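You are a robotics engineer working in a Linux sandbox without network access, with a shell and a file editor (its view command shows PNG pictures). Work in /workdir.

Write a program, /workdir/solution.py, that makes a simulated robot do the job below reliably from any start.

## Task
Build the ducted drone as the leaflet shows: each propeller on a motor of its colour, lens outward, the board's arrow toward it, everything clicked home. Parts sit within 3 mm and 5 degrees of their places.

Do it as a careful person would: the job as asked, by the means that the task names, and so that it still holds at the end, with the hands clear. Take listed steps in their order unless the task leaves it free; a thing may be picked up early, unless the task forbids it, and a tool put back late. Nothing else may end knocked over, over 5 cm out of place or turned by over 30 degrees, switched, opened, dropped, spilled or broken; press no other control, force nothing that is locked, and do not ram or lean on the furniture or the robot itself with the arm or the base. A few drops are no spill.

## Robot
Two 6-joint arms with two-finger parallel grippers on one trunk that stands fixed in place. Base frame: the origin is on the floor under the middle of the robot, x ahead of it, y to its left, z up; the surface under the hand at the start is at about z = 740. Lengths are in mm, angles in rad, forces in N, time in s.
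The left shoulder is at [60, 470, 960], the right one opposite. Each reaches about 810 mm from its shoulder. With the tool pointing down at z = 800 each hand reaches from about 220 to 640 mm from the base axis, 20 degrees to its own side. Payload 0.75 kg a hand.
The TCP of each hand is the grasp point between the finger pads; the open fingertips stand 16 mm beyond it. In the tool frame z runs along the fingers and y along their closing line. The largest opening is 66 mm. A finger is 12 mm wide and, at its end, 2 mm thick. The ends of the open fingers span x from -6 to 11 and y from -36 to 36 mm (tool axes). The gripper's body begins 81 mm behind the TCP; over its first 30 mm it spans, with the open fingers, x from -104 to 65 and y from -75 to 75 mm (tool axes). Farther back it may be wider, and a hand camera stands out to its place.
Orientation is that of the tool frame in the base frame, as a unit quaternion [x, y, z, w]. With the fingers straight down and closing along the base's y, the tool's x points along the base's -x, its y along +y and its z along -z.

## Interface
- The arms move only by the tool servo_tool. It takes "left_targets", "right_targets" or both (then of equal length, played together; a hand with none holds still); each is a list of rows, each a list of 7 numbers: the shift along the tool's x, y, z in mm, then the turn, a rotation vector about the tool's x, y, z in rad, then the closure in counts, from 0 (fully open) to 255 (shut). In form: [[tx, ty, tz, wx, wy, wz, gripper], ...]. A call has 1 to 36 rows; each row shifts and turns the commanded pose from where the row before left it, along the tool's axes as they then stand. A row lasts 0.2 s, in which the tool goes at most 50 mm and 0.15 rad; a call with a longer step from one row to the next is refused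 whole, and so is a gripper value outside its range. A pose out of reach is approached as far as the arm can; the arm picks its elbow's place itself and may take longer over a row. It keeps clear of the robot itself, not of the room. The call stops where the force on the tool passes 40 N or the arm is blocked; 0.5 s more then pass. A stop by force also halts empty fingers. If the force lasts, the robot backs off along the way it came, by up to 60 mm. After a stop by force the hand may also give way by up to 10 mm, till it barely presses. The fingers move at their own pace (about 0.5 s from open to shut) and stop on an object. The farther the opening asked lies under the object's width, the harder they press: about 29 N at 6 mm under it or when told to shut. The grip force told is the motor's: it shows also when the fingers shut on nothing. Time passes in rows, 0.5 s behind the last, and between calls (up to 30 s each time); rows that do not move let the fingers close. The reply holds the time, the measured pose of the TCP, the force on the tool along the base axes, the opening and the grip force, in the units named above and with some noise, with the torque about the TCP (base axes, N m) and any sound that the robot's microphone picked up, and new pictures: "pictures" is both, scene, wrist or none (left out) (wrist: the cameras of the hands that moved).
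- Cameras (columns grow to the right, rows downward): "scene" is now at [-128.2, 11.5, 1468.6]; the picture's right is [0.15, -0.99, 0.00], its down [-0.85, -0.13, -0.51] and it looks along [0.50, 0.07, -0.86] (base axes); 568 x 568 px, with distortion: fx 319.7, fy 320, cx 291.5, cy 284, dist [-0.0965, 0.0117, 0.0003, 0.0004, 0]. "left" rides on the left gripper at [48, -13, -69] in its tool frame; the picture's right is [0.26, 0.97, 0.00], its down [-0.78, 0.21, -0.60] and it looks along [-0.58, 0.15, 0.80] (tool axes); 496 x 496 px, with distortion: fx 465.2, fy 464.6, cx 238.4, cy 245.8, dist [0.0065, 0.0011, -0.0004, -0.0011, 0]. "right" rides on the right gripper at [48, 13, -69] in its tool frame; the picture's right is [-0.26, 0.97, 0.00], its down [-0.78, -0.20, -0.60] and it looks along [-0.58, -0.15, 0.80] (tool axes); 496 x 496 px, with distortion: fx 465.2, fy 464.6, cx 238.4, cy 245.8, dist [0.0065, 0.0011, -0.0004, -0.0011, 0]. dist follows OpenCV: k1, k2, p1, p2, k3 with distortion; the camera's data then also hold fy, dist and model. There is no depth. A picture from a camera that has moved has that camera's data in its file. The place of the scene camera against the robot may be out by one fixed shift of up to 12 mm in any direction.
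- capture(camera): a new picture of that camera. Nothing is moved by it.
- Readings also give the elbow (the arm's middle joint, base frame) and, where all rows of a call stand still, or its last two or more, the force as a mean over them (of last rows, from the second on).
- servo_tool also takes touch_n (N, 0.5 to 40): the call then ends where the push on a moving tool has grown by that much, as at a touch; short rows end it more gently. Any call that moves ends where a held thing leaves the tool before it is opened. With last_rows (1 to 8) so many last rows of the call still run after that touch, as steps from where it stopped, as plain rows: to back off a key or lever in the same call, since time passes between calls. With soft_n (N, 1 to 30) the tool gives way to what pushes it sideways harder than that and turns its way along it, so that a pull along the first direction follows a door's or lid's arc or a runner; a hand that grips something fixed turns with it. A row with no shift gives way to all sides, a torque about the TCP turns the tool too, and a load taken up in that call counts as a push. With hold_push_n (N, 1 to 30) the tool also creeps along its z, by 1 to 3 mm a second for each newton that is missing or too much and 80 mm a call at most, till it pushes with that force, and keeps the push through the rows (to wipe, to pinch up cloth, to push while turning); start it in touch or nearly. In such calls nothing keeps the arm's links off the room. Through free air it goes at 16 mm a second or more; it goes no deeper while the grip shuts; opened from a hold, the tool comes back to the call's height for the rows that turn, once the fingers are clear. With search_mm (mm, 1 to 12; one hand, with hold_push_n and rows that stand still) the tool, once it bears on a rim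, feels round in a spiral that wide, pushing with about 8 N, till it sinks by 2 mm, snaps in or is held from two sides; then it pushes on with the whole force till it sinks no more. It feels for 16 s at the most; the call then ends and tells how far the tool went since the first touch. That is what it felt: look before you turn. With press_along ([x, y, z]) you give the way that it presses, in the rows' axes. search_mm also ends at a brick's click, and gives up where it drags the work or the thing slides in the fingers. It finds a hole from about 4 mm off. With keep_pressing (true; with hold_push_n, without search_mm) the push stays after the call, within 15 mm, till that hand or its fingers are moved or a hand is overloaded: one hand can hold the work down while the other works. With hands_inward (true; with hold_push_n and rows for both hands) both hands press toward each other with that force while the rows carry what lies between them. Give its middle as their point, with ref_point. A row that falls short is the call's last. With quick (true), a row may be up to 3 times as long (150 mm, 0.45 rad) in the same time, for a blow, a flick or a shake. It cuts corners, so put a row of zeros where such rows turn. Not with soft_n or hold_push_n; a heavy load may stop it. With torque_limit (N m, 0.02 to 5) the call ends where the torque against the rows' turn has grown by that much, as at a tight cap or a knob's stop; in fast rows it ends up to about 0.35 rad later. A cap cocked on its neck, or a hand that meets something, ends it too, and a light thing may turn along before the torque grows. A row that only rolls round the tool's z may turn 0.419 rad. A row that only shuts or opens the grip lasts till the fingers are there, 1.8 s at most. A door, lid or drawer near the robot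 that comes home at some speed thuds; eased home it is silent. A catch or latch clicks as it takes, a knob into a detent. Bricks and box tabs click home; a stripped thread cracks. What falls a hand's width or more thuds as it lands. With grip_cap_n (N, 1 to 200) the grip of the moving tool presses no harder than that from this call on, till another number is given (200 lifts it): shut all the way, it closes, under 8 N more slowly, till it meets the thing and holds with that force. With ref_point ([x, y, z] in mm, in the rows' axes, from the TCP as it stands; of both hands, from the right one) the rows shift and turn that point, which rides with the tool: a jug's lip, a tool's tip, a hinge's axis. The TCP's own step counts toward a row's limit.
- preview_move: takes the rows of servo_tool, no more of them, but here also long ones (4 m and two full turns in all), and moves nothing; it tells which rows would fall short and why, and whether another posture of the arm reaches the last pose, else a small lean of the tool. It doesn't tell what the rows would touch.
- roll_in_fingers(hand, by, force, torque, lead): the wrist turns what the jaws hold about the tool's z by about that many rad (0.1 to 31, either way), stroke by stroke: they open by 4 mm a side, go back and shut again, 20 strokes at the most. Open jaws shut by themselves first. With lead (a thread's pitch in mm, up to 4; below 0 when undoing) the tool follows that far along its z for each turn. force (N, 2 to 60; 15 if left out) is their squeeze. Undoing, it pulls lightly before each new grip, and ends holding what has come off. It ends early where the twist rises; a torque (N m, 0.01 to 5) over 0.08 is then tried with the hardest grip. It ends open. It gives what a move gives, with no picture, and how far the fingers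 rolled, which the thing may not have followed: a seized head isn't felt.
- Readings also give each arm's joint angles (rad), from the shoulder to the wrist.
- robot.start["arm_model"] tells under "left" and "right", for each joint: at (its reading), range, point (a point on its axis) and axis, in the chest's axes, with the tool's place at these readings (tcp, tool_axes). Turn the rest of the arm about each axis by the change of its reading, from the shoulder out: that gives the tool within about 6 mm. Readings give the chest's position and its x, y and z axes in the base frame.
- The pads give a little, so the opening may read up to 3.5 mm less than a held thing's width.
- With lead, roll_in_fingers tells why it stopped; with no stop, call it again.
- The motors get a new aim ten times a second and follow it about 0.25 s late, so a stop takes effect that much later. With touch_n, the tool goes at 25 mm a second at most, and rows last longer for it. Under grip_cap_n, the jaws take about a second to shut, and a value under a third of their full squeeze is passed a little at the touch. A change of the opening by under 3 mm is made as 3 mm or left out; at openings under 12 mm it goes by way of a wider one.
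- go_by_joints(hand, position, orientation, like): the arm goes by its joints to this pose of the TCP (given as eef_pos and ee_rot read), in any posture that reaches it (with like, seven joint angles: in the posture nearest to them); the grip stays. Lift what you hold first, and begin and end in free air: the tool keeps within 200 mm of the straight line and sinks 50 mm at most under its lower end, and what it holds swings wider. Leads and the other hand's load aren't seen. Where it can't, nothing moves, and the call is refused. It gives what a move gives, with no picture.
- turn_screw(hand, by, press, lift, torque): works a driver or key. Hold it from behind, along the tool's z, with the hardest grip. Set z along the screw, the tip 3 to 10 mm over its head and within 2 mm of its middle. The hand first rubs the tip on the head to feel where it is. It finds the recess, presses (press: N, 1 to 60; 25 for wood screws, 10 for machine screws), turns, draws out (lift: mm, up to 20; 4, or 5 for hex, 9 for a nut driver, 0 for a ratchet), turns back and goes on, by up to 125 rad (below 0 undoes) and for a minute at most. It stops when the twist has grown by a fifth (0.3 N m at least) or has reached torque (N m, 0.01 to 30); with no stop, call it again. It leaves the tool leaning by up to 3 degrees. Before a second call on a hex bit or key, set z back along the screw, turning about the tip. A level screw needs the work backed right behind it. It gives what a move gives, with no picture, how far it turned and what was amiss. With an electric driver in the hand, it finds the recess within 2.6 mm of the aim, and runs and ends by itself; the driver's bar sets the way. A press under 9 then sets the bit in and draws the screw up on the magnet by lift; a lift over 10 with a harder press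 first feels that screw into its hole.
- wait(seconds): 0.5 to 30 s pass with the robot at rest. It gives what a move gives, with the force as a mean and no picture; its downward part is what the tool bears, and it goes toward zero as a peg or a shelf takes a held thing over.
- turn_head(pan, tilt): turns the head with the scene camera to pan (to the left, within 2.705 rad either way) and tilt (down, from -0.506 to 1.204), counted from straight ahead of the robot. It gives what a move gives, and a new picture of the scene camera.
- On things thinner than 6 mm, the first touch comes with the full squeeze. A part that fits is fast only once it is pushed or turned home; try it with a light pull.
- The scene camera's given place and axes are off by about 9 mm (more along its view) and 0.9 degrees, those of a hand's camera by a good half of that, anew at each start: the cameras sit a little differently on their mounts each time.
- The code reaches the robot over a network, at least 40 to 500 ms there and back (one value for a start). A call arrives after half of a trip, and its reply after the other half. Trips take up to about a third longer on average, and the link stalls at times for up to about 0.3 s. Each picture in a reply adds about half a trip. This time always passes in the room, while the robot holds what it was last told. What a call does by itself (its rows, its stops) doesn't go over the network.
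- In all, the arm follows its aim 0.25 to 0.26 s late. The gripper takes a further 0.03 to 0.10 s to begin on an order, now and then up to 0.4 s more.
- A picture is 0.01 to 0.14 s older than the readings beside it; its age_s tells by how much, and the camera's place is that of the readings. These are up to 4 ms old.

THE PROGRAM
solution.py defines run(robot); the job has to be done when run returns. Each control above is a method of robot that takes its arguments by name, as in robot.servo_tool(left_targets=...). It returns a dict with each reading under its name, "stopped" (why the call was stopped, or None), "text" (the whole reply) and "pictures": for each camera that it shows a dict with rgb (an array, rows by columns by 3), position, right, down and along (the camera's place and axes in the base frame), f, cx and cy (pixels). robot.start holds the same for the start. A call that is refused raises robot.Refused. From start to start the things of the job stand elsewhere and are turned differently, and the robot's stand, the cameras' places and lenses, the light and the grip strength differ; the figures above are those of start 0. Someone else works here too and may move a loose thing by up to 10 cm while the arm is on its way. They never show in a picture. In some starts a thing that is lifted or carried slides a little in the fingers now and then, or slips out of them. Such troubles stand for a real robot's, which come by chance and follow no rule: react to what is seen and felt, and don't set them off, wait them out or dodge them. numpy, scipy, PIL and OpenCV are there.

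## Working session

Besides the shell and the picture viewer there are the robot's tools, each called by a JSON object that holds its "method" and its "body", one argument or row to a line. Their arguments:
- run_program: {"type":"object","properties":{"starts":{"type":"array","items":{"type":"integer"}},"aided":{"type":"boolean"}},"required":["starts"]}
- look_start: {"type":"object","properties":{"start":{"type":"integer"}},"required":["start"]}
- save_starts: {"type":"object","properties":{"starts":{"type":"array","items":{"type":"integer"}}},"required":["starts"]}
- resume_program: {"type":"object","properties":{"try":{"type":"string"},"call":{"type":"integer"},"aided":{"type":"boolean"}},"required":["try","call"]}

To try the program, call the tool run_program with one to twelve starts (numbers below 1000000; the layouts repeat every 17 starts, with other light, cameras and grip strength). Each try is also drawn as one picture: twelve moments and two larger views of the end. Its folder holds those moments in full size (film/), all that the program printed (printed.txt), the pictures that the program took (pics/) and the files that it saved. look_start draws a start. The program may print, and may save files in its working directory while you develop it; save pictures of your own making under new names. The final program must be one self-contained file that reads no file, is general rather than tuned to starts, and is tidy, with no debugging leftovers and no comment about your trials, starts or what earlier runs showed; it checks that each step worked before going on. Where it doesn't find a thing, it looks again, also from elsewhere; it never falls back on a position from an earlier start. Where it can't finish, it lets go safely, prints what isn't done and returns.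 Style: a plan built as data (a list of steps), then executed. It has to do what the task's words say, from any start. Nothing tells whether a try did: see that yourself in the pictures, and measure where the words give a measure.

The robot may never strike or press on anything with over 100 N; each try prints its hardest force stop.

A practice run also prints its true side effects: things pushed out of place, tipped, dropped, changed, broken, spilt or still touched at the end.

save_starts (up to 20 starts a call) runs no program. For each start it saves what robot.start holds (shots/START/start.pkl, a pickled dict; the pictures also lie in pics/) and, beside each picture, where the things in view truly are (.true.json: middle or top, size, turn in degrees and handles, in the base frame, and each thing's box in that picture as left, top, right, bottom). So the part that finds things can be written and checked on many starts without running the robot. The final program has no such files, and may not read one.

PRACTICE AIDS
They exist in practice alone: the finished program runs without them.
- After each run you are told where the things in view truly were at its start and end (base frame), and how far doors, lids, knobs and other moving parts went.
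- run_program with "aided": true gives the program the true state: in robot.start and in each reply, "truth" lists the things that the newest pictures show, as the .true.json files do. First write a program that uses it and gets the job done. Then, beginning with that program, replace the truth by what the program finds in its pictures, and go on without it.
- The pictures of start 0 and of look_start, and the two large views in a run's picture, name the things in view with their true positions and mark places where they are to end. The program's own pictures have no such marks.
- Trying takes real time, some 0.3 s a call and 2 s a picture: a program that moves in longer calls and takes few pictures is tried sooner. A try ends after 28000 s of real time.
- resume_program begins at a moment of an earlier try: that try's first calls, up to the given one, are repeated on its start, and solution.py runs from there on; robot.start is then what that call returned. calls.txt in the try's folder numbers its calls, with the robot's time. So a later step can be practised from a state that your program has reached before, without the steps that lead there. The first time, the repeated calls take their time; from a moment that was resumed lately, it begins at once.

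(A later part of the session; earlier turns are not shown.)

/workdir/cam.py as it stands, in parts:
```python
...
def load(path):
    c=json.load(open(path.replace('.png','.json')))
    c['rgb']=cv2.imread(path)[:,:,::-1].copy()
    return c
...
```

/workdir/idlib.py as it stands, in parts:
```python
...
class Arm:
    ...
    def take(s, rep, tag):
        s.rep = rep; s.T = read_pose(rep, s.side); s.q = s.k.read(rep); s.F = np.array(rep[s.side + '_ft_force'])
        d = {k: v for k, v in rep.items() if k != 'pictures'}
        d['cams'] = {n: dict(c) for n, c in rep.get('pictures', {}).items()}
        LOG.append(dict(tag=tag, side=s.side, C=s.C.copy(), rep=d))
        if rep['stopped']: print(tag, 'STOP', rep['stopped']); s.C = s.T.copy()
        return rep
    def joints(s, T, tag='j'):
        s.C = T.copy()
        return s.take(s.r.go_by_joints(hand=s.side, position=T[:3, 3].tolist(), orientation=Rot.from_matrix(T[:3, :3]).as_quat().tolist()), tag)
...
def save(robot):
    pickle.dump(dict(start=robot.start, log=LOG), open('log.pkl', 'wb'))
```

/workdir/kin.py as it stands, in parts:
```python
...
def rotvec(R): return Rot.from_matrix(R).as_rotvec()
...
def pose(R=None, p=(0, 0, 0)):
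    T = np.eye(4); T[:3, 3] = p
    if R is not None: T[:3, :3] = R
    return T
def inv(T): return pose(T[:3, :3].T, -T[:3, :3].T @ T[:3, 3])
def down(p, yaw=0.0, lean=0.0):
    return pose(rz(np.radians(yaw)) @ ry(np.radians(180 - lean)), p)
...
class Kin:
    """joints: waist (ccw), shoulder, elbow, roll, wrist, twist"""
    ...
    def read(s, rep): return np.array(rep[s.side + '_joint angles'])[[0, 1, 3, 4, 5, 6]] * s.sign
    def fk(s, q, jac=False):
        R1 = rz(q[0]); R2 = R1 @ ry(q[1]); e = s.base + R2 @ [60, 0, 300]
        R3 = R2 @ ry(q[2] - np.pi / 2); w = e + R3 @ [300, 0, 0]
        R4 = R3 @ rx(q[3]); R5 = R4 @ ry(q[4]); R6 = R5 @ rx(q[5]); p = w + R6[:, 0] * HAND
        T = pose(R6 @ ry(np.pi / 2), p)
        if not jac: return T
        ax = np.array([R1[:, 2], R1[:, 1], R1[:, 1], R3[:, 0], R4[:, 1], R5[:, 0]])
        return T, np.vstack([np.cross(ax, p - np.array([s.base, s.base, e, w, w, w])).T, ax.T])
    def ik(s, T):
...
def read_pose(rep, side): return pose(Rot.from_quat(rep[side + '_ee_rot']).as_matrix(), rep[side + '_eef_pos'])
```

```bash
cd /workdir; ls runs runs/004*; cat runs/004*/printed.txt | cut -c1-200 | sed -n '1,3p;18,70p'
```

```text
runs:
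002_start9
003_start9
004_start9

runs/004_start9:
calls.txt
film
film.png
log.pkl
pics
printed.txt
solution.py
time: 1.1
left_eef_pos: [320.7, 149.5, 1030.7]
left_ee_rot: [0.001, 1.0, 0.004, -0.004]
chest position: [0.0, -0.2, 960.1]
chest axes: [[1.0, 0.0, 0.0], [0.0, 1.0, 0.0], [0.0, 0.0, 1.0]]
head pan, tilt: [0.091, 0.942]
 right t 1.1 p [ 425.5 -204.   895.1] err [-4.5 -4.  -4.9] dq mrad [-0.4   3.95 12.98 -2.    7.48 -0.4 ] F [-6.1 -4.3  0.2] w 66.0
785 right t 185.8 p [ 448.2 -430.4  781.8] err [-1.8 -0.4 -3.2] dq mrad [ 0.79  7.25  5.64 -5.   -8.48  2.79] F [-0.5  1.2  2. ] w 0.0
775 right t 186.7 p [ 448.8 -430.5  772.5] err [-1.2 -0.5 -2.5] dq mrad [ 0.79  4.88  3.44 -5.   -7.91  2.79] F [1.5 0.3 2.9] w 0.0
765 right t 187.7 p [ 448.6 -430.5  761.7] err [-1.4 -0.5 -3.3] dq mrad [ 0.79  7.93  4.33 -5.   -9.86  2.79] F [ 0.7 -0.2  3.3] w 0.0
755 right t 188.7 p [ 448.4 -430.7  756. ] err [-1.6 -0.7  1. ] dq mrad [ 0.79 -3.57  4.33 -5.    1.65  2.79] F [-5.6 -0.2 17.4] w 0.0
('press', 745) STOP stopped in row 2 (right hand): the force on the tool passed its limit at 44 N (the readings are from after the stop); the commanded pose is now the measured one
745 right t 190.0 p [ 448.6 -433.9  756.2] err [0. 0. 0.] dq mrad [ 0.41  2.13 -1.17  0.16 -1.15 -1.71] F [-5.1  9.6 13.8] w 5.9
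745 right t 191.0 p [ 448.8 -430.7  755.8] err [-1.2 -0.7 10.8] dq mrad [  0.79 -29.6    6.44  -3.    20.57   3.79] F [-11.   -5.1  23.2] w 0.0
755 right t 191.9 p [ 448.5 -430.7  756.3] err [-1.5 -0.7  1.3] dq mrad [-1.21 -5.57  5.33  0.   -0.35 -4.21] F [-5.9 -3.7  6. ] w 0.0
765 right t 193.1 p [ 444.4 -428.7  756.8] err [-5.6  1.3 -8.2] dq mrad [ 2.79 19.93  4.33  7.   -1.86 -8.21] F [-0.3 -0.3 -3.5] w 0.0
775 right t 194.1 p [ 444.3 -428.2  765.8] err [-5.7  1.8 -9.2] dq mrad [ 3.79 22.88  5.44  7.   -4.91 -4.21] F [-0.9 -0.1 -4.5] w 0.0
785 right t 195.1 p [ 444.2 -428.2  775.7] err [-5.8  1.8 -9.3] dq mrad [ 3.79 20.25  5.64  7.   -5.48 -4.21] F [-0.8  0.4 -5.2] w 0.0
795 right t 196.1 p [ 443.9 -428.5  785.1] err [-6.1  1.5 -9.9] dq mrad [ 3.79 23.99  6.95  7.   -7.53 -4.21] F [-0.5 -0.4 -4.4] w 0.0
805 right t 197.1 p [ 444.6 -428.1  794.8] err [ -5.4   1.9 -10.2] dq mrad [ 3.79 24.08  6.36  7.   -7.03 -4.21] F [-0.9 -0.4 -4.8] w 0.0
815 right t 198.1 p [ 444.6 -428.2  804.3] err [ -5.4   1.8 -10.7] dq mrad [ 3.79 23.48  7.87  7.   -8.95 -4.21] F [-0.4  0.  -4.7] w 0.0
825 right t 199.1 p [ 443.9 -428.1  813.9] err [ -6.1   1.9 -11.1] dq mrad [  3.79  22.18  11.48   7.   -11.25  -3.21] F [ 0.1 -0.8 -4. ] w 0.0
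```

```bash
cd /workdir; cat > an1.py <<'EOF'
from kin import *
import matplotlib; 
D=pickle.load(open('runs/004_start9/log.pkl','rb')); k=Kin(D['start'],'right')
rows=[]
for e in D['log']:
    r=e['rep']; q=k.read(r); qc=k.ik(e['C']); T,J=k.fk(q,True); J=J.copy(); J[:3]/=1000
    tau=J.T@np.r_[r['right_ft_force'],r['right_wrist_torque']]
    if e['tag'][0]=='joint' and 1:
        j=e['tag'][1]
        rows.append((j,e['tag'][2],1000*(q-qc)[j],tau[j]))
    elif e['tag'][0] in('rand','still','press','unpress'): print(e['tag'],np.round(1000*(q-qc)),tau, read_pose(r,'right')[:3,3]-T[:3,3])
for j in range(6):
    print(j,[int(round(r[2])) for r in rows if r[0]==j]); print('  ',np.array([r[3] for r in rows if r[0]==j]))
EOF
python3 an1.py 2>&1 | tail -70 || true; python3 -c "import matplotlib" ; pip list 2>/dev/null; which gcc g++ cc
```

```text
Traceback (most recent call last):
  File "/workdir/an1.py", line 2, in <module>
    import matplotlib;
    ^^^^^^^^^^^^^^^^^
ModuleNotFoundError: No module named 'matplotlib'Traceback (most recent call last):
  File "<string>", line 1, in <module>
    import matplotlib
ModuleNotFoundError: No module named 'matplotlib'
which: no gcc in (/usr/local/sbin:/usr/local/bin:/usr/sbin:/usr/bin:/sbin:/bin)
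which: no g++ in (/usr/local/sbin:/usr/local/bin:/usr/sbin:/usr/bin:/sbin:/bin)
which: no cc in (/usr/local/sbin:/usr/local/bin:/usr/sbin:/usr/bin:/sbin:/bin)
```

```bash
cd /workdir; sed -i '/matplotlib/d' an1.py; python3 an1.py 2>&1 | sed -n '1,14p;41,80p'
```

```text
('rand', 0) [ -5.  38.  -5.   8.   1. -12.] [ 0.35  0.36 -2.02 -0.14 -1.26  0.02] [-0.47 -0.76  0.41]
('still', 0) [-5. 35. -0.  4.  1. -7.] [ 0.19 -0.13 -2.23 -0.25 -1.2   0.01] [-0.22  0.07  0.14]
('rand', 1) [ 4. 24. 21. -8. -3. 12.] [ 0.25  1.08  1.21  0.06  0.49 -0.01] [ 0.01 -0.41  0.22]
('rand', 2) [  2.  33.  17.   2. -12.  -9.] [ 0.33  1.3   0.82  0.26 -0.27 -0.03] [-0.44 -0.45  0.63]
('rand', 3) [ -4.  -3.  23.  -1. -10.   6.] [ 0.14  0.57  2.32  0.1   1.17 -0.01] [-0.24 -0.94 -0.02]
('still', 3) [-2.  1. 21. -1. -8.  6.] [-0.2   0.49  2.04 -0.07  1.02 -0.04] [0.05 0.01 0.78]
('rand', 4) [ 8. 29. -0. -6. -3. 13.] [-0.04 -0.18 -2.1   0.07 -1.17  0.02] [-0.39  0.19  0.19]
('rand', 5) [-4.  0. 22.  5. -6. -9.] [ 0.01  0.61  2.3  -0.01  1.23 -0.  ] [-0.2  -0.27  0.35]
('rand', 6) [ 4. 11.  2. -3. -0.  9.] [ 0.1  -0.75 -1.38  0.03 -0.46 -0.03] [ 0.24 -0.63  0.25]
('still', 6) [ 0. 11.  4. -1. -2.  6.] [ 0.35 -0.73 -1.02  0.14 -0.24 -0.01] [-0.37 -0.24  0.23]
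('rand', 7) [ -3.  33.  20.   2. -12.   4.] [-0.02  0.96  0.77  0.04 -0.12  0.02] [0.03 0.14 0.77]
('rand', 8) [ 0.  1. 10.  8. -1. -9.] [ 0.08 -0.17 -0.12  0.03  0.17  0.01] [-0.42 -0.13  0.51]
('rand', 9) [ -4.  -3.  23.   6. -13.  -8.] [-0.4   0.45  2.39  0.28  1.22  0.03] [-0.29  0.08  0.09]
('still', 9) [ -4.  -1.  22.   5. -13.  -3.] [-0.4   0.18  1.94  0.17  1.08 -0.02] [-0.1  -0.13  0.36]
Traceback (most recent call last):
  File "/workdir/an1.py", line 7, in <module>
    if e['tag'][0]=='joint' and 1:
       ~~~~~~~~^^^
IndexError: string index out of range
```

```bash
cd /workdir; sed -i "s/for e in D\['log'\]:/for e in [e for e in D['log'] if isinstance(e['tag'],tuple)]:/" an1.py; sed -i "s/,tau, read_pose(r,'right')\[:3,3\]-T\[:3,3\])/,tau[:3],np.round(qc,2),r['right_wrist_torque'])/" an1.py;  python3 an1.py 2>&1 | sed -n '15,80p'
```

```text
('rand', 10) [  2.  11.  26.  -4. -18.   5.] [-0.31  0.69  1.5 ] [ 0.47  0.19  1.74 -0.03  1.2   1.2 ] [0.06, -0.12, 0.0]
('rand', 11) [-8. 27.  1. -4. -5.  2.] [-0.35 -0.19 -2.32] [0.64 0.09 1.9  0.12 1.24 0.87] [0.05, -0.2, -0.03]
('rand', 12) [ 5.  8. -1.  1.  4. 12.] [ 0.3  -0.93 -0.79] [ 0.5   0.14  2.07  0.    0.92 -0.14] [-0.08, 0.17, -0.01]
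('still', 12) [ 3.  8. -1. -1.  2. 11.] [-0.13 -0.86 -0.9 ] [ 0.5   0.14  2.07  0.    0.92 -0.14] [-0.06, 0.16, -0.04]
('rand', 13) [ -2.   4.  18.   1. -11. -11.] [0.36 0.39 1.81] [0.43 0.19 1.71 0.04 1.34 0.34] [0.02, -0.15, 0.03]
('rand', 14) [ 1.  3. 19. -7. -0. 12.] [-0.02  0.31  2.13] [ 0.74  0.42  1.53  0.11  1.11 -0.93] [-0.14, 0.12, -0.01]
('rand', 15) [  2.  36.   4.   5. -10.   1.] [-0.08 -0.07 -2.17] [ 0.67  0.15  1.75  0.09  1.17 -0.98] [0.16, -0.14, -0.05]
('still', 15) [-0. 34.  6.  5. -6.  1.] [ 0.12  0.11 -1.98] [ 0.67  0.15  1.75  0.09  1.17 -0.98] [0.16, -0.12, -0.02]
('rand', 16) [ 0.  2. 22. -0. -3. -5.] [0.28 0.72 2.36] [ 0.56  0.27  1.73  0.05  1.08 -0.64] [-0.1, 0.16, 0.02]
('rand', 17) [ -3.   4.  20.   4. -14.  -3.] [-0.73  0.3   2.06] [ 0.8   0.32  1.56 -0.28  1.22  1.46] [0.18, -0.07, 0.01]
('rand', 18) [  4.   4.  18. -11. -12.   7.] [0.81 0.8  2.44] [ 0.62  0.48  1.63  0.43  0.76 -1.04] [0.03, -0.19, -0.05]
('still', 18) [  2.   6.  16.  -7. -10.   3.] [ 0.78 -0.01  1.53] [ 0.62  0.48  1.63  0.43  0.76 -1.04] [0.03, -0.19, -0.08]
('rand', 19) [  6.  35.   5.   2. -12.   8.] [-0.25  0.22 -1.48] [ 0.24  0.16  1.78  0.35  1.11 -1.36] [0.08, -0.15, -0.09]
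('rand', 20) [ -9.  32.  -0.   9. -10.  -6.] [ 0.16 -0.26 -2.25] [ 0.51  0.08  1.91 -0.01  1.16 -1.03] [0.11, -0.18, 0.0]
('rand', 21) [  1.   1.  19.   4. -10.  -2.] [-0.63  0.5   1.79] [ 0.74  0.15  1.8  -0.29  1.19  1.62] [0.16, -0.05, 0.06]
('still', 21) [ 1.  3. 15.  4. -8.  0.] [-0.58  0.41  1.75] [ 0.74  0.15  1.8  -0.29  1.19  1.62] [0.19, -0.1, 0.02]
('rand', 22) [ 4. 34. -0.  4. -5.  5.] [ 0.46 -0.   -2.09] [ 0.52  0.05  2.01 -0.33  1.04  1.51] [-0.06, 0.18, -0.09]
('rand', 23) [-3. 10.  9.  1. -7.  3.] [-0.38  0.14  1.75] [ 0.84  0.55  1.43 -0.07  1.28 -0.47] [0.07, -0.06, 0.0]
('rand', 24) [  7.  32.  10.  -4. -12.   3.] [ 0.38 -0.3  -2.22] [0.64 0.09 1.84 0.   1.23 0.04] [0.01, -0.05, 0.07]
('still', 24) [  7.  27.  15.  -4. -12.   5.] [-0.02  0.1  -1.83] [0.64 0.09 1.84 0.   1.23 0.04] [-0.03, -0.05, 0.0]
('rand', 25) [-4.  5. 16.  4. -1. -6.] [-0.18  0.2   1.89] [ 0.87  0.36  1.7  -0.    1.08  1.41] [-0.16, 0.13, 0.02]
('rand', 26) [  3.  37.  21.   0. -11.   4.] [0.16 1.22 1.  ] [ 0.65  0.24  1.69 -0.    1.21  0.05] [0.13, -0.15, -0.02]
('rand', 27) [-3. -0. 23. -2. -4. 10.] [-0.04  0.42  2.19] [ 0.78  0.3   1.65  0.04  1.15 -0.88] [-0.1, 0.1, 0.0]
('still', 27) [-1.  2. 21. -2. -4.  8.] [-0.04  0.37  2.04] [ 0.78  0.3   1.65  0.04  1.15 -0.88] [-0.06, 0.09, 0.03]
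('rand', 28) [  4.  33.  19.  -1. -15.   2.] [-0.09  0.9  -0.28] [ 0.7   0.22  1.7  -0.07  1.19  1.22] [0.17, -0.07, 0.01]
('rand', 29) [-1. 27.  8. -3. -3.  0.] [ 0.    0.24 -1.1 ] [ 0.36  0.02  2.02 -0.07  0.77  0.18] [0.05, -0.05, -0.01]
('press', 785) [ 1.  7.  6. -5. -8.  3.] [ 0.44 -0.54 -0.08] [ 0.1   0.46  1.93 -0.    0.76  0.1 ] [0.0, 0.17, -0.05]
('press', 775) [ 1.  5.  3. -5. -8.  3.] [ 0.04 -1.25 -1.05] [ 0.1   0.48  1.93 -0.    0.73  0.1 ] [-0.02, 0.17, -0.02]
('press', 765) [  1.   8.   4.  -5. -10.   3.] [-0.08 -1.23 -0.73] [ 0.1   0.51  1.93 -0.    0.7   0.1 ] [-0.04, 0.19, 0.03]
('press', 755) [ 1. -4.  4. -5.  2.  3.] [ 0.12 -5.33 -0.52] [ 0.1   0.53  1.93 -0.    0.68  0.1 ] [-0.03, 0.32, -0.02]
('press', 745) [ -6. -30.   5.  -9.  27.   3.] [ 3.91 -4.58 -0.83] [ 0.1   0.56  1.93 -0.    0.65  0.1 ] [0.38, 0.0, -0.01]
('unpress', 745) [  1. -30.   6.  -3.  21.   4.] [-1.52 -6.24  1.09] [ 0.1   0.56  1.93 -0.    0.65  0.1 ] [-0.06, 0.49, 0.03]
('unpress', 755) [-1. -6.  5.  0. -0. -4.] [-1.18 -1.19  1.45] [ 0.1   0.53  1.93 -0.    0.68  0.1 ] [-0.08, -0.13, 0.03]
('unpress', 765) [ 3. 20.  4.  7. -2. -8.] [-0.12  1.33  0.7 ] [ 0.1   0.51  1.93 -0.    0.7   0.1 ] [-0.01, -0.09, -0.02]
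('unpress', 775) [ 4. 23.  5.  7. -5. -4.] [-0.01  1.67  1.  ] [ 0.1   0.48  1.93 -0.    0.73  0.1 ] [0.05, -0.24, -0.01]
('unpress', 785) [ 4. 20.  6.  7. -5. -4.] [0.18 1.98 1.17] [ 0.1   0.46  1.93 -0.    0.76  0.1 ] [0.04, -0.17, -0.01]
('unpress', 795) [ 4. 24.  7.  7. -8. -4.] [-0.13  1.56  0.87] [ 0.1   0.43  1.93 -0.    0.78  0.1 ] [0.07, -0.23, 0.0]
('unpress', 805) [ 4. 24.  6.  7. -7. -4.] [-0.15  1.81  1.18] [ 0.1   0.41  1.92 -0.    0.81  0.1 ] [0.02, -0.2, -0.03]
('unpress', 815) [ 4. 23.  8.  7. -9. -4.] [0.01 1.68 0.96] [ 0.1   0.39  1.92 -0.    0.84  0.1 ] [0.02, -0.2, -0.01]
('unpress', 825) [  4.  22.  11.   7. -11.  -3.] [-0.31  1.32  0.64] [ 0.1   0.36  1.91 -0.    0.87  0.1 ] [0.05, -0.22, 0.0]
0 [1, 2, -1, 1, 0, -1, 7, 6, 7, 5, 6, 9, 3, 4, 5, 4, 0, -1, -2, 0]
   [-0.47  0.18 -0.08  0.07  0.01 -0.46  0.31 -0.11  0.26 -0.32 -0.18  0.09 -0.48  0.02  0.12  0.13 -0.19 -0.14  0.15 -0.1 ]
1 [5, 2, 5, 6, 8, 3, 11, 19, 27, 35, 42, 44, 40, 45, 39, 45, 37, 27, 19, 11]
   [-0.32 -0.84 -0.65 -0.37  0.85 -0.59  0.33  0.72  0.93  0.5   0.91  0.64 -0.08  1.08 -0.06  1.19  0.01  0.26  1.03 -0.4 ]
2 [0, -1, -2, -2, -3, -4, 4, 11, 13, 6, 10, 13, 14, 13, 12, 13, 4, -3, -4, -3]
   [-1.3  -0.92 -1.36 -1.24 -1.22 -0.69  0.45  2.05  2.    2.48  0.01  2.4   2.24  2.05  2.26  2.23  0.01 -1.25 -0.56 -0.56]
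3 [-6, -6, -3, -2, -2, -1, 7, 3, 4, 0, 8, 2, 10, 4, 5, 1, -2, -1, -1, -7]
   [-0.07 -0.   -0.15 -0.15  0.05  0.09  0.12  0.11 -0.    0.11  0.02 -0.14  0.12  0.14  0.14  0.15  0.03  0.05  0.1  -0.15]
4 [-6, -13, -3, -11, -4, -12, -4, 3, 5, 5, 4, 5, 6, 5, 6, 6, -6, -10, -6, -7]
   [ 0.25 -0.85  0.42 -0.74  0.55 -0.79  0.23  0.45  0.67  0.69  0.43  0.34  0.28  0.16  0.34  0.45 -0.86 -0.04  0.43  0.09]
5 [-6, -9, -8, -8, -7, -8, 0, 3, 4, 8, 3, 5, 5, 2, 3, 6, -2, -5, -8, -7]
   [-0.02 -0.02 -0.02  0.02  0.05 -0.02 -0.05  0.02  0.04  0.03  0.02  0.06  0.02 -0.01  0.05  0.03  0.06 -0.02 -0.04 -0.01]
```

```bash
cd /workdir; cat >> idlib.py <<'EOF'
MID = np.array([0, 18, 9, 0, -5, 0]) / 1000; HALF = np.array([4, 16, 10, 4, 5, 7]) / 1000
def okq(q): return q is not None and abs(q[3]) < 2.9 and abs(q[5]) < 2.95 and 0.15 < q[4] < 2.1 and q[2] > 0.55 and q[1] < 1.18
def moveq(s, T, tag='', pictures='none', g=None, still=0, step=35, **kw):
    qg = s.k.ik(T); assert okq(qg), (T[:3, 3], qg)
    if g is not None: s.g = g
    qc = qg - MID + HALF * np.clip((qg - s.q) / 0.01, -1, 1)
    q0 = s.k.ik(s.C); C1 = s.k.fk(qc)
    n = int(max(1, np.ceil(np.linalg.norm(C1[:3, 3] - s.C[:3, 3]) / step), np.ceil(np.abs(qc - q0).max() / 0.13)))
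    while True:
        P = [s.C] + [pose(s.k.fk(q0 + (qc - q0) * i / n)[:3, :3], s.C[:3, 3] + (C1[:3, 3] - s.C[:3, 3]) * i / n) for i in range(1, n + 1)]
        D = [inv(a) @ b for a, b in zip(P, P[1:])]
        rows = [[*map(float, d[:3, 3]), *map(float, rotvec(d[:3, :3])), s.g] for d in D]
        if max(np.linalg.norm(r[3:6]) for r in rows) < 0.145: break
        n += 1
    rows += [[0] * 6 + [s.g]] * still
    s.C = C1
    while rows:
        rep = s.r.servo_tool(**{s.side + '_targets': rows[:36]}, pictures=pictures if len(rows) <= 36 else 'none', **kw)
        rows = rows[36:]
        if rep['stopped']: break
    s.take(rep, tag)
    if np.abs(s.q - qg).max() > 0.04: print('OFF', tag, 1000 * (s.q - qg), rep['text'][:200])
    return rep
Arm.move = moveq
def truth(robot, name): return [t for t in robot.start['truth'] if name in t['name']]
def viewpose(s, P, yaw, lean, d, zmin=792):
    R = down([0, 0, 0], yaw, lean)[:3, :3]; sy = 13 if s.side == 'right' else -13
    cam = np.array([48, sy, -69.]); ray = np.array([0, 0, 22.]) - cam; ray /= np.linalg.norm(ray)
    while True:
        T = pose(R, np.array(P) - R @ (cam + ray * d))
        low = min((T @ [*p, 1])[2] for p in [(0, 0, 16), (65, 0, -81), (-104, 0, -81), (60, 0, -60)])
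        if low >= zmin: return T
        d += 3
EOF
cat kin.py idlib.py > solution.py; cat >> solution.py <<'EOF'

def run(robot):
    R, L = Arm(robot, 'right'), Arm(robot, 'left')
    R.joints(down([330, -330, 950], 0)); L.joints(down([330, 250, 950], 0))
    def view(A, tag, P, yaw, lean, d):
        T = viewpose(A, P, yaw, lean, d)
        if not okq(A.k.ik(T)): return print('skip', tag, yaw, lean)
        if np.abs(A.k.ik(T) - A.q).max() > 0.9:
            A.move(pose(A.T[:3, :3], [*A.T[:2, 3], max(A.T[2, 3], 870)]), 'up')
        A.move(T, (tag, yaw, lean, d), 'wrist', still=1)
    c = np.array(truth(robot, 'chassis')[0]['centre']); c[2] = 745
    for yaw, lean, d in [(-45, 0, 330), (-45, -30, 300), (0, -30, 260), (40, -20, 280), (40, 0, 200), (0, 0, 200), (0, 0, 140), (-45, 0, 140), (-45, 25, 200), (-45, 35, 150),
                         (-90, 0, 140), (-90, 0, 240), (-135, 0, 160), (-135, -25, 260), (-180, 0, 150), (-180, -30, 240)]:
        view(L, 'chassis', c, yaw, lean, d)
    for off, yaw, lean in [((-48, 0), -90, -20), ((-48, 0), -20, 20), ((50, 0), -45, 20), ((50, 0), 0, -10), ((-50, 55), -45, -30), ((-50, 55), -45, 30), ((-50, 55), 30, 0), ((45, 55), -20, 0), ((45, 55), -90, 10), ((-50, -55), -45, 20)]:
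        view(L, 'chassis', c + [*off, 0], yaw, lean, 110)
    c = truth(robot, 'duct')[2]['centre']
    for yaw, lean, d in [(0, 0, 170), (0, -30, 170), (0, 30, 170), (-60, 0, 140)]:
        view(L, 'duct', c, yaw, lean, d)
    L.move(down([330, 330, 950], 0))
    for name in ['board', 'camera', 'canopy', 'battery', 'antenna', 'pink']:
        c = truth(robot, name)[0]['centre']
        for yaw, lean in [(-50, 0), (10, 20), (45, -25), (60, 30), (130, 0), (190, -5)]:
            view(R, name, c, yaw, lean, 110)
    R.move(down([330, -330, 950], 0))
    for g in (0, 80, 160, 220, 255):
        R.move(down([400, -450, 900], 0), ('fingers', g), 'wrist', g=g, still=4)
    save(robot)
EOF
```

```text
(no output)
```

{"method": "run_program", "body": {
  "starts": [1],
  "aided": true
}}

```text
start 1: the program ran to its end; ended at 258 s after 102 calls; force stops 0; side effects: none; picture: runs/005_start1/film.png
truly, at the start (base frame, mm): ducted drone chassis middle [432.0, 104.0, 753.0], turned -92.0 degrees; flight board middle [416.0, -102.0, 756.0], turned -98.0 degrees; duct middle [335.0, 424.0, 757.0], turned -92.0 degrees; small green propeller middle [300.0, -95.0, 758.0], turned -98.0 degrees; duct middle [446.0, 413.0, 757.0], turned 167.0 degrees; small pink propeller middle [347.0, -102.0, 758.0], turned -98.0 degrees; duct middle [335.0, 286.0, 757.0], turned 173.0 degrees; small pink propeller middle [285.0, -198.0, 758.0], turned -98.0 degrees; duct middle [448.0, 301.0, 757.0], turned -92.0 degrees; small green propeller middle [333.0, -205.0, 758.0], turned -98.0 degrees; nose camera middle [410.0, -188.0, 758.0], turned 128.0 degrees; tail antenna middle [388.0, -32.0, 748.0], turned 101.0 degrees; canopy middle [481.0, -162.0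, 758.0], turned -6.0 degrees; clip-in battery middle [499.0, -244.0, 757.0], turned 88.0 degrees; small parts tray middle [403.0, -163.0, 749.0], turned -98.0 degrees; duct tray middle [392.0, 363.0, 745.0], turned -92.0 degrees
truly, at the end (base frame, mm): ducted drone chassis middle [432.0, 104.0, 753.0], turned -92.0 degrees; flight board middle [416.0, -102.0, 756.0], turned -98.0 degrees; duct middle [335.0, 424.0, 757.0], turned -92.0 degrees; small green propeller middle [300.0, -95.0, 758.0], turned -98.0 degrees; duct middle [446.0, 413.0, 757.0], turned 167.0 degrees; small pink propeller middle [347.0, -102.0, 758.0], turned -98.0 degrees; duct middle [335.0, 286.0, 757.0], turned 173.0 degrees; small pink propeller middle [285.0, -198.0, 758.0], turned -98.0 degrees; duct middle [448.0, 301.0, 757.0], turned -92.0 degrees; small green propeller middle [333.0, -205.0, 758.0], turned -98.0 degrees; nose camera middle [406.0, -149.0, 758.0], turned 133.0 degrees; tail antenna middle [388.0, -32.0, 748.0], turned 101.0 degrees; canopy middle [481.0, -162.0, 758.0], turned -6.0 degrees; clip-in battery middle [499.0, -244.0, 757.0], turned 88.0 degrees; duct tray middle [392.0, 363.0, 745.0], turned -92.0 degrees; small parts tray middle [403.0, -163.0, 749.0], turned -98.0 degrees
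skip chassis -45 -30
skip chassis 0 -30
skip chassis -45 35
skip chassis -45 30
skip duct 0 30
skip board 45 -25
skip canopy 45 -25
skip antenna 45 -25
skip pink 60 30
```

```bash
cd /workdir; ls runs/005*/pics/*.png | wc -l; python3 -c "
import pickle
D=pickle.load(open('runs/005_start1/log.pkl','rb'))
print([(i,e['tag']) for i,e in enumerate(D['log']) if e['rep']['cams']])"; ls runs/005*/pics/*.png | xargs -n1 basename | tr '\n' ' '
```

```text
65
[(2, ('chassis', -45, 0, 330)), (4, ('chassis', 40, -20, 280)), (5, ('chassis', 40, 0, 200)), (6, ('chassis', 0, 0, 200)), (7, ('chassis', 0, 0, 140)), (8, ('chassis', -45, 0, 140)), (9, ('chassis', -45, 25, 200)), (10, ('chassis', -90, 0, 140)), (11, ('chassis', -90, 0, 240)), (12, ('chassis', -135, 0, 160)), (13, ('chassis', -135, -25, 260)), (15, ('chassis', -180, 0, 150)), (16, ('chassis', -180, -30, 240)), (18, ('chassis', -90, -20, 110)), (20, ('chassis', -20, 20, 110)), (22, ('chassis', -45, 20, 110)), (24, ('chassis', 0, -10, 110)), (25, ('chassis', -45, -30, 110)), (27, ('chassis', 30, 0, 110)), (29, ('chassis', -20, 0, 110)), (31, ('chassis', -90, 10, 110)), (33, ('chassis', -45, 20, 110)), (34, ('duct', 0, 0, 170)), (35, ('duct', 0, -30, 170)), (37, ('duct', -60, 0, 140)), (40, ('board', -50, 0, 110)), (41, ('board', 10, 20, 110)), (43, ('board', 60, 30, 110)), (44, ('board', 130, 0, 110)), (46, ('board', 190, -5, 110)), (48, ('camera', -50, 0, 110)), (49, ('camera', 10, 20, 110)), (51, ('camera', 45, -25, 110)), (53, ('camera', 60, 30, 110)), (55, ('camera', 130, 0, 110)), (57, ('camera', 190, -5, 110)), (59, ('canopy', -50, 0, 110)), (60, ('canopy', 10, 20, 110)), (62, ('canopy', 60, 30, 110)), (63, ('canopy', 130, 0, 110)), (65, ('canopy', 190, -5, 110)), (67, ('battery', -50, 0, 110)), (68, ('battery', 10, 20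, 110)), (70, ('battery', 45, -25, 110)), (72, ('battery', 60, 30, 110)), (74, ('battery', 130, 0, 110)), (76, ('battery', 190, -5, 110)), (78, ('antenna', -50, 0, 110)), (79, ('antenna', 10, 20, 110)), (81, ('antenna', 60, 30, 110)), (83, ('antenna', 130, 0, 110)), (85, ('antenna', 190, -5, 110)), (87, ('pink', -50, 0, 110)), (88, ('pink', 10, 20, 110)), (90, ('pink', 45, -25, 110)), (92, ('pink', 130, 0, 110)), (94, ('pink', 190, -5, 110)), (96, ('fingers', 0)), (97, ('fingers', 80)), (98, ('fingers', 160)), (99, ('fingers', 220)), (100, ('fingers', 255))]
000_left.png 000_right.png 000_scene.png 003_left.png 006_left.png 007_left.png 009_left.png 010_left.png 011_left.png 013_left.png 014_left.png 015_left.png 017_left.png 018_left.png 021_left.png 022_left.png 025_left.png 027_left.png 030_left.png 033_left.png 034_left.png 037_left.png 040_left.png 042_left.png 045_left.png 046_left.png 048_left.png 050_left.png 054_right.png 056_right.png 058_right.png 060_right.png 062_right.png 065_right.png 067_right.png 069_right.png 072_right.png 075_right.png 077_right.png 080_right.png 082_right.png 084_right.png 086_right.png 088_right.png 091_right.png 092_right.png 095_right.png 097_right.png 100_right.png 102_right.png 106_right.png 107_right.png 110_right.png 112_right.png 114_right.png 117_right.png 118_right.png 121_right.png 123_right.png 125_right.png 128_right.png 129_right.png 130_right.png 131_right.png 133_right.png 
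```

```bash
cd /workdir; cat > dev.py <<'EOF'
import glob, pickle, numpy as np, cv2
from kin import *
def loadlog(n):
    return pickle.load(open(glob.glob('runs/%03d_*/log.pkl'%n)[0],'rb'))
def sheet(ims, out='v/m.png', cols=3, size=496, labels=None):
    o=[]
    for i,im in enumerate(ims):
        im=cv2.resize(np.ascontiguousarray(im[:,:,::-1]),(size,int(size*im.shape[0]/im.shape[1])),interpolation=cv2.INTER_CUBIC if size>im.shape[1] else cv2.INTER_AREA)
        if labels is not None: cv2.putText(im,str(labels[i]),(4,16),0,0.5,(0,255,255),1,cv2.LINE_AA)
        o.append(im)
    while len(o)%cols: o.append(np.zeros_like(o[0]))
    cv2.imwrite(out,np.vstack([np.hstack(o[i:i+cols]) for i in range(0,len(o),cols)]))
def pic(e): return e['rep']['cams'][e['side']]
EOF
python3 -c "
from dev import *
L=loadlog(5)['log']; ids=[2,4,11,8,9,18,20,22,24,25,29,33]
sheet([pic(L[i])['rgb'] for i in ids],labels=ids,cols=4)"
```

```text
(no output)
```

View /workdir/v/m.png

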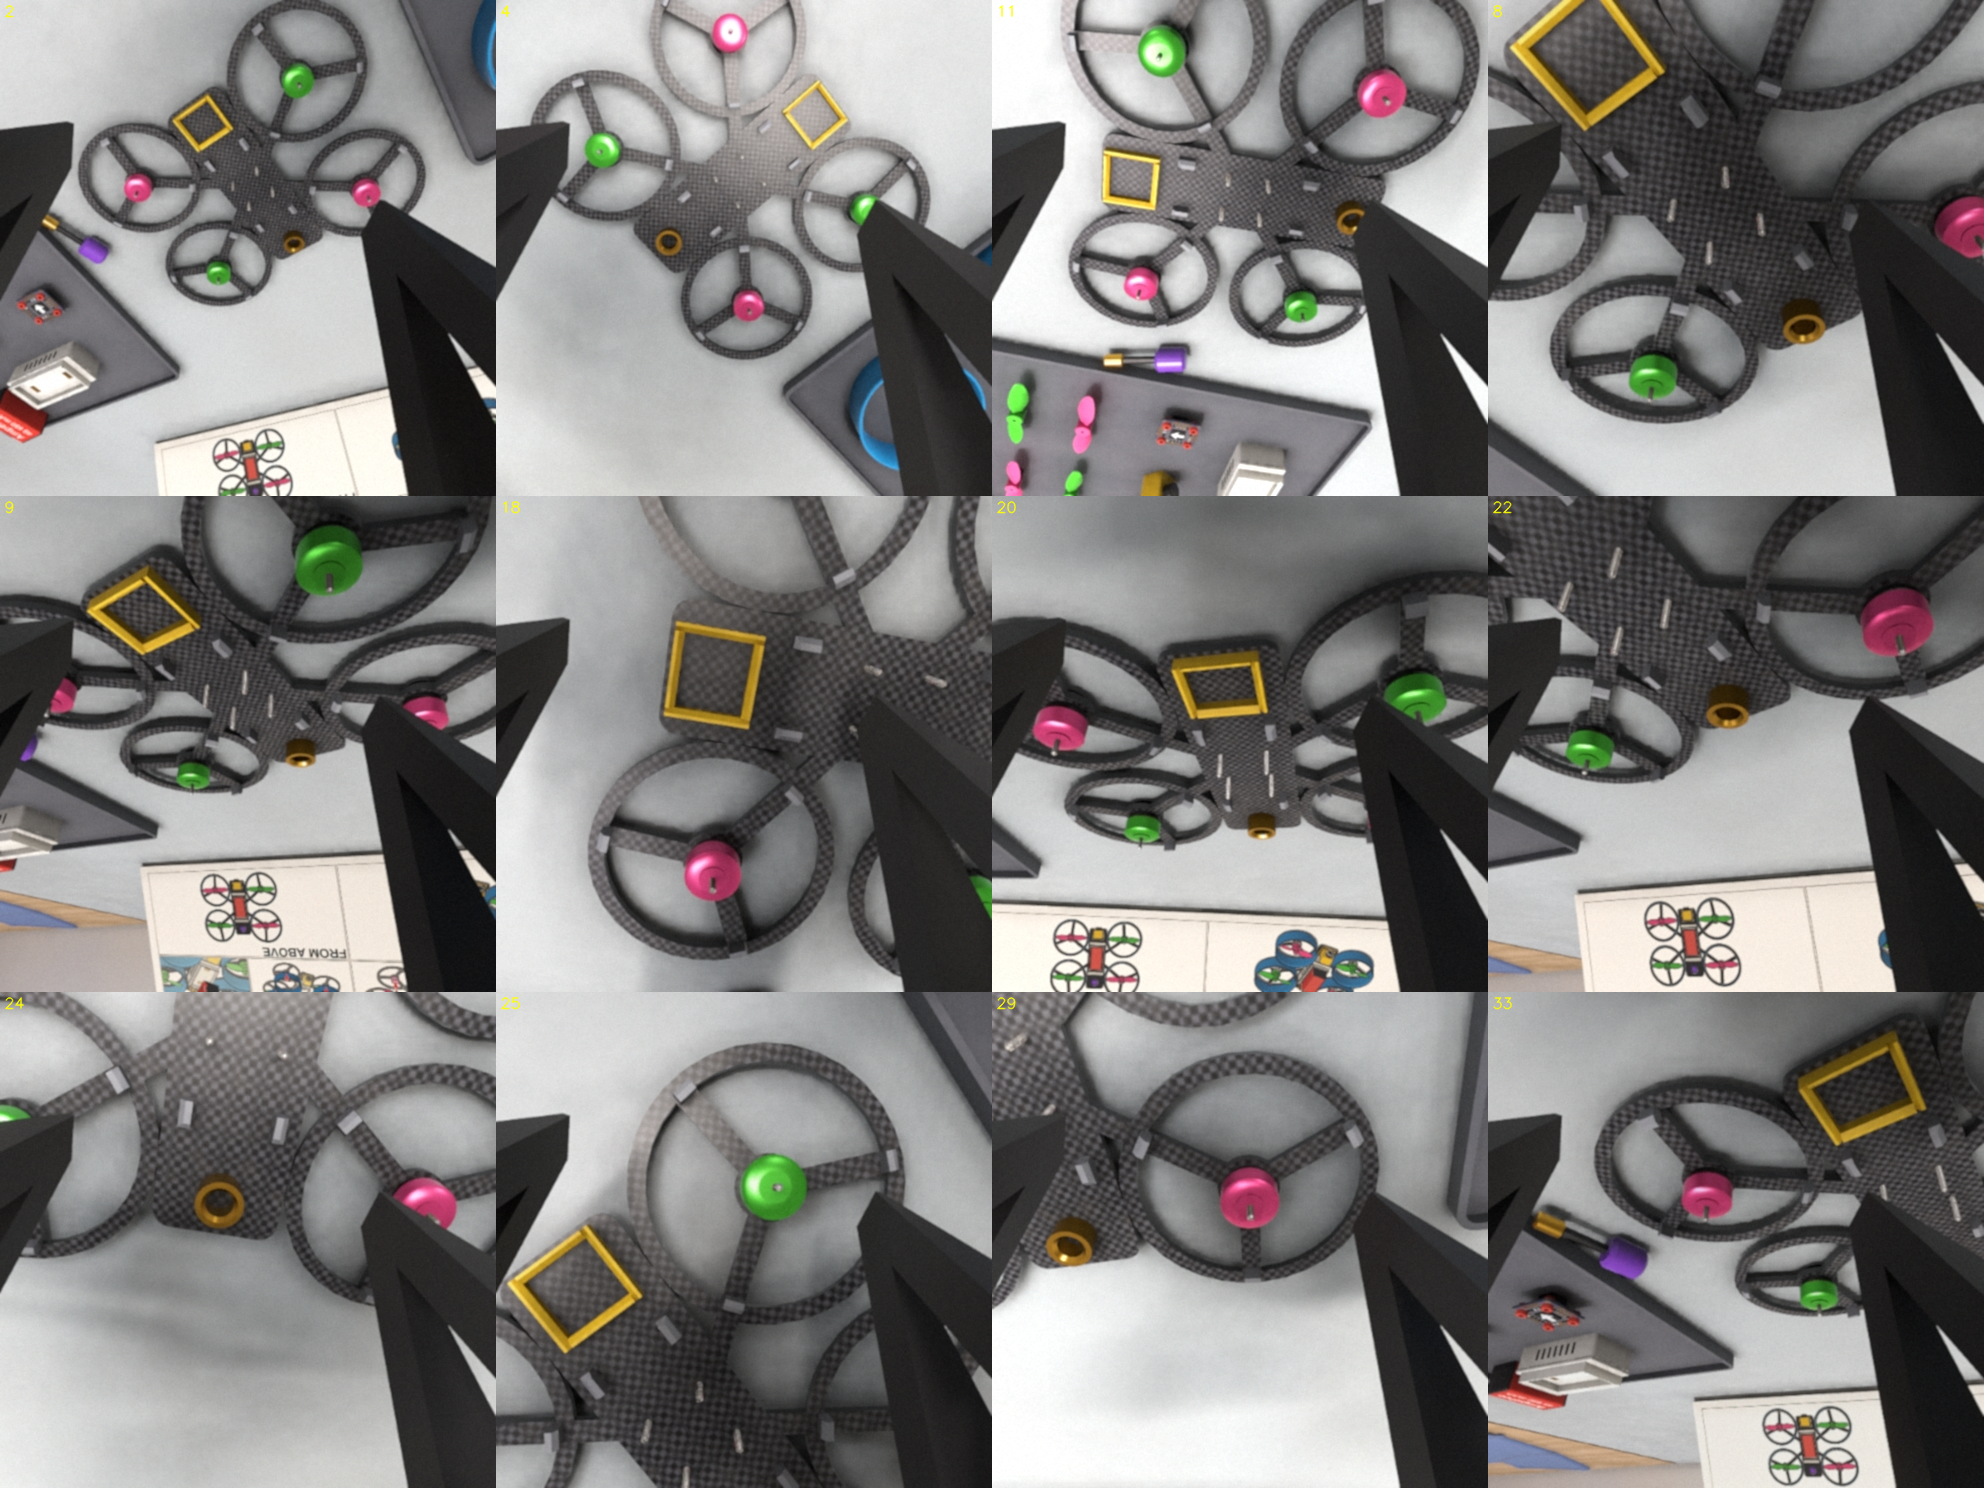

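```bash
cd /workdir; python3 -c "
from dev import *
L=loadlog(5)['log']; ids=[34,35,40,43,48,49,51,53,55,59,60,62,63,65,67,70,72,74,79,81,87,88,90,92]
sheet([pic(L[i])['rgb'][30:370,90:430] for i in ids],labels=ids,cols=6,size=330)"
```

```text
(no output)
```

View /workdir/v/m.png

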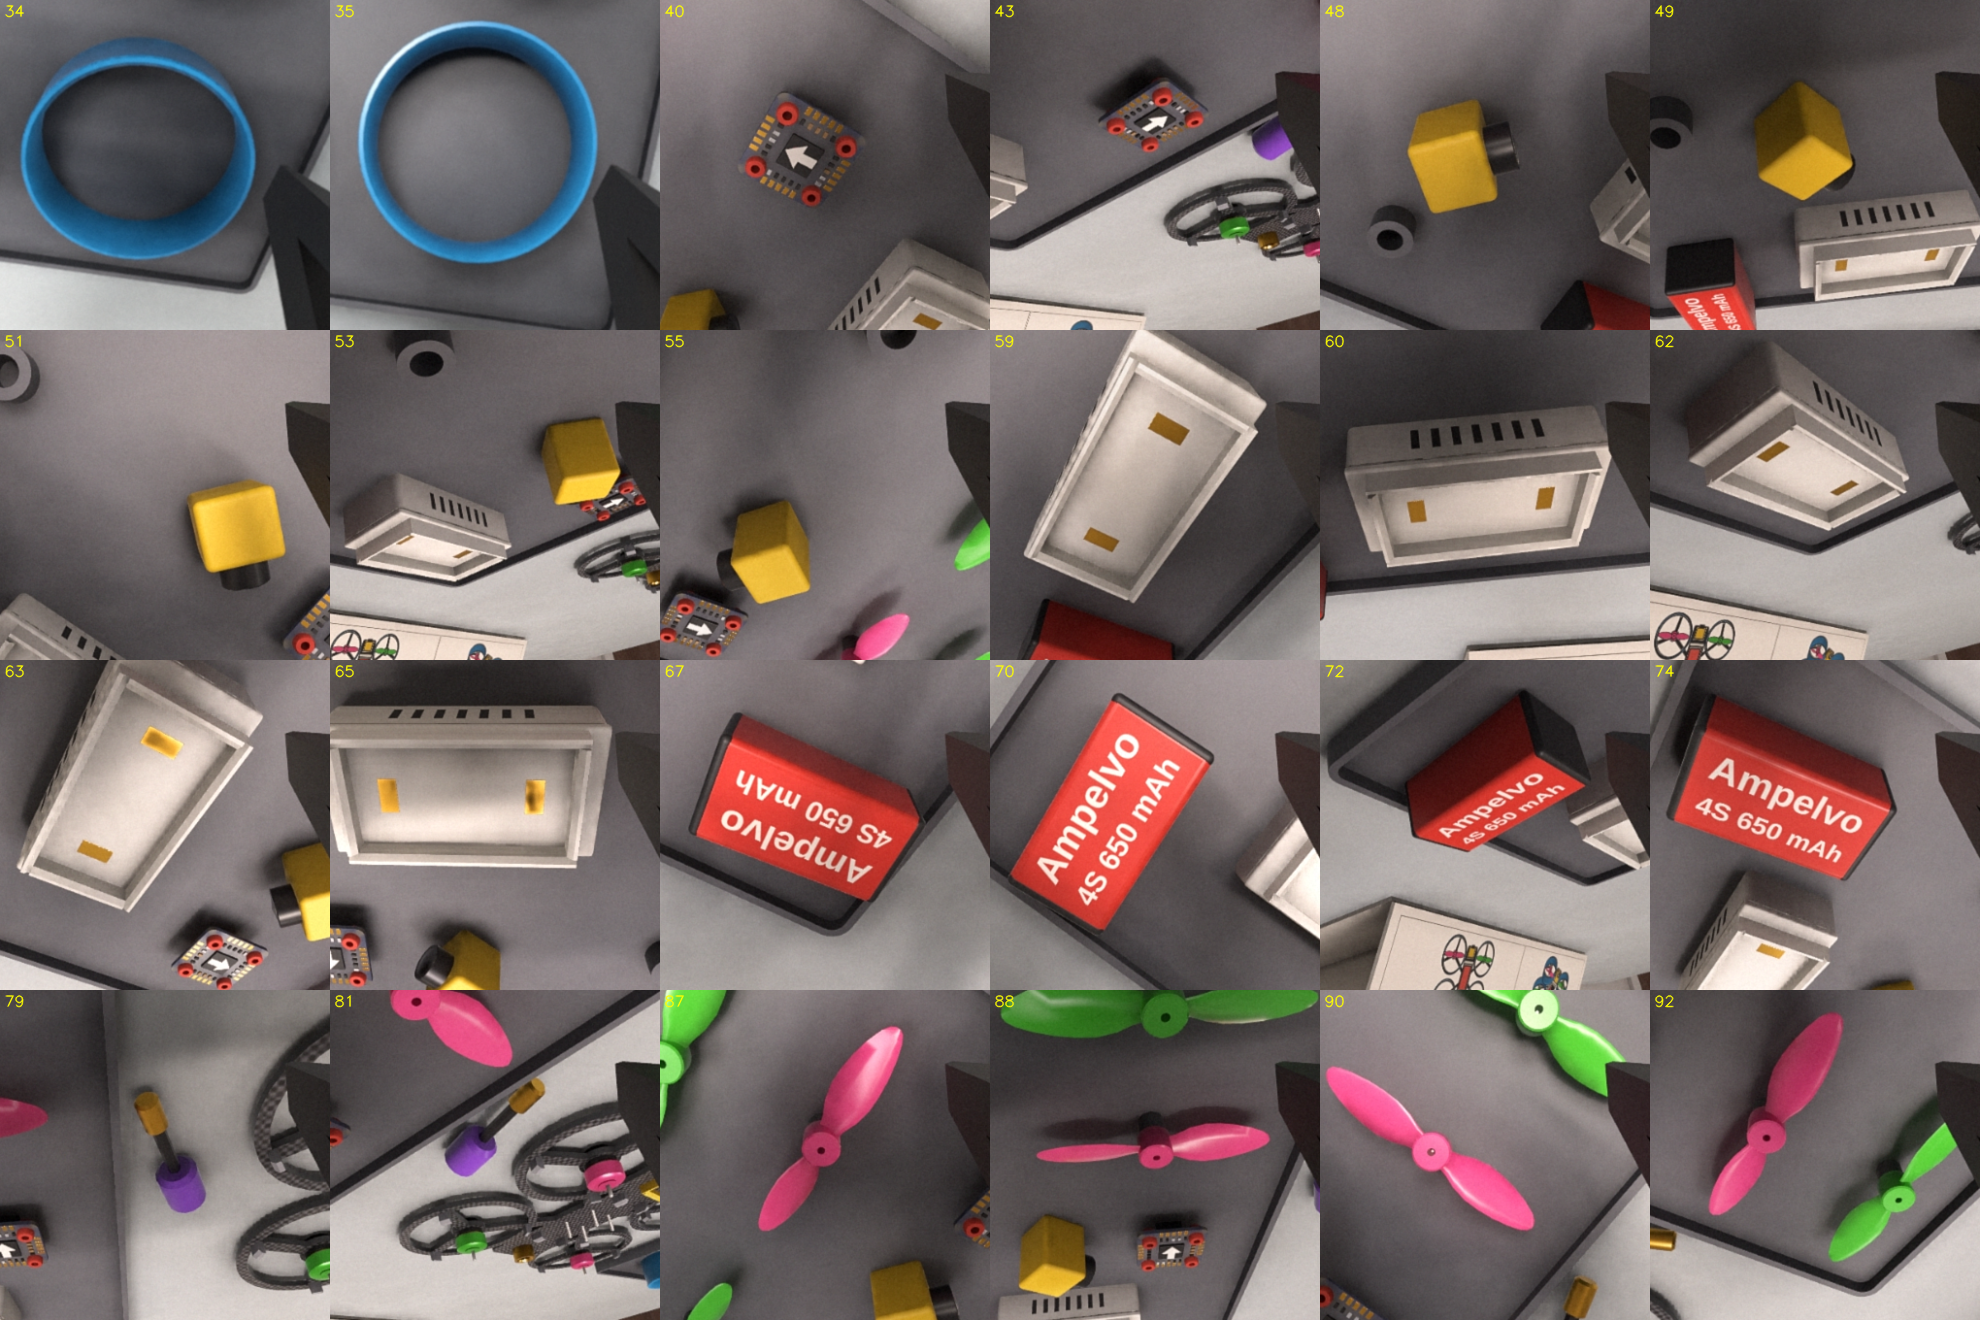

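```bash
cd /workdir; python3 -c "
from dev import *
L=loadlog(5)['log']; ids=[96,97,98,99,100,24]
g=lambda im:(255*(im/255.)**0.6).astype(np.uint8)
sheet([g(pic(L[i])['rgb']) for i in ids],labels=[(i,L[i]['rep'][L[i]['side']+'_grip_width']) for i in ids],cols=3,size=620)"
```

```text
(no output)
```

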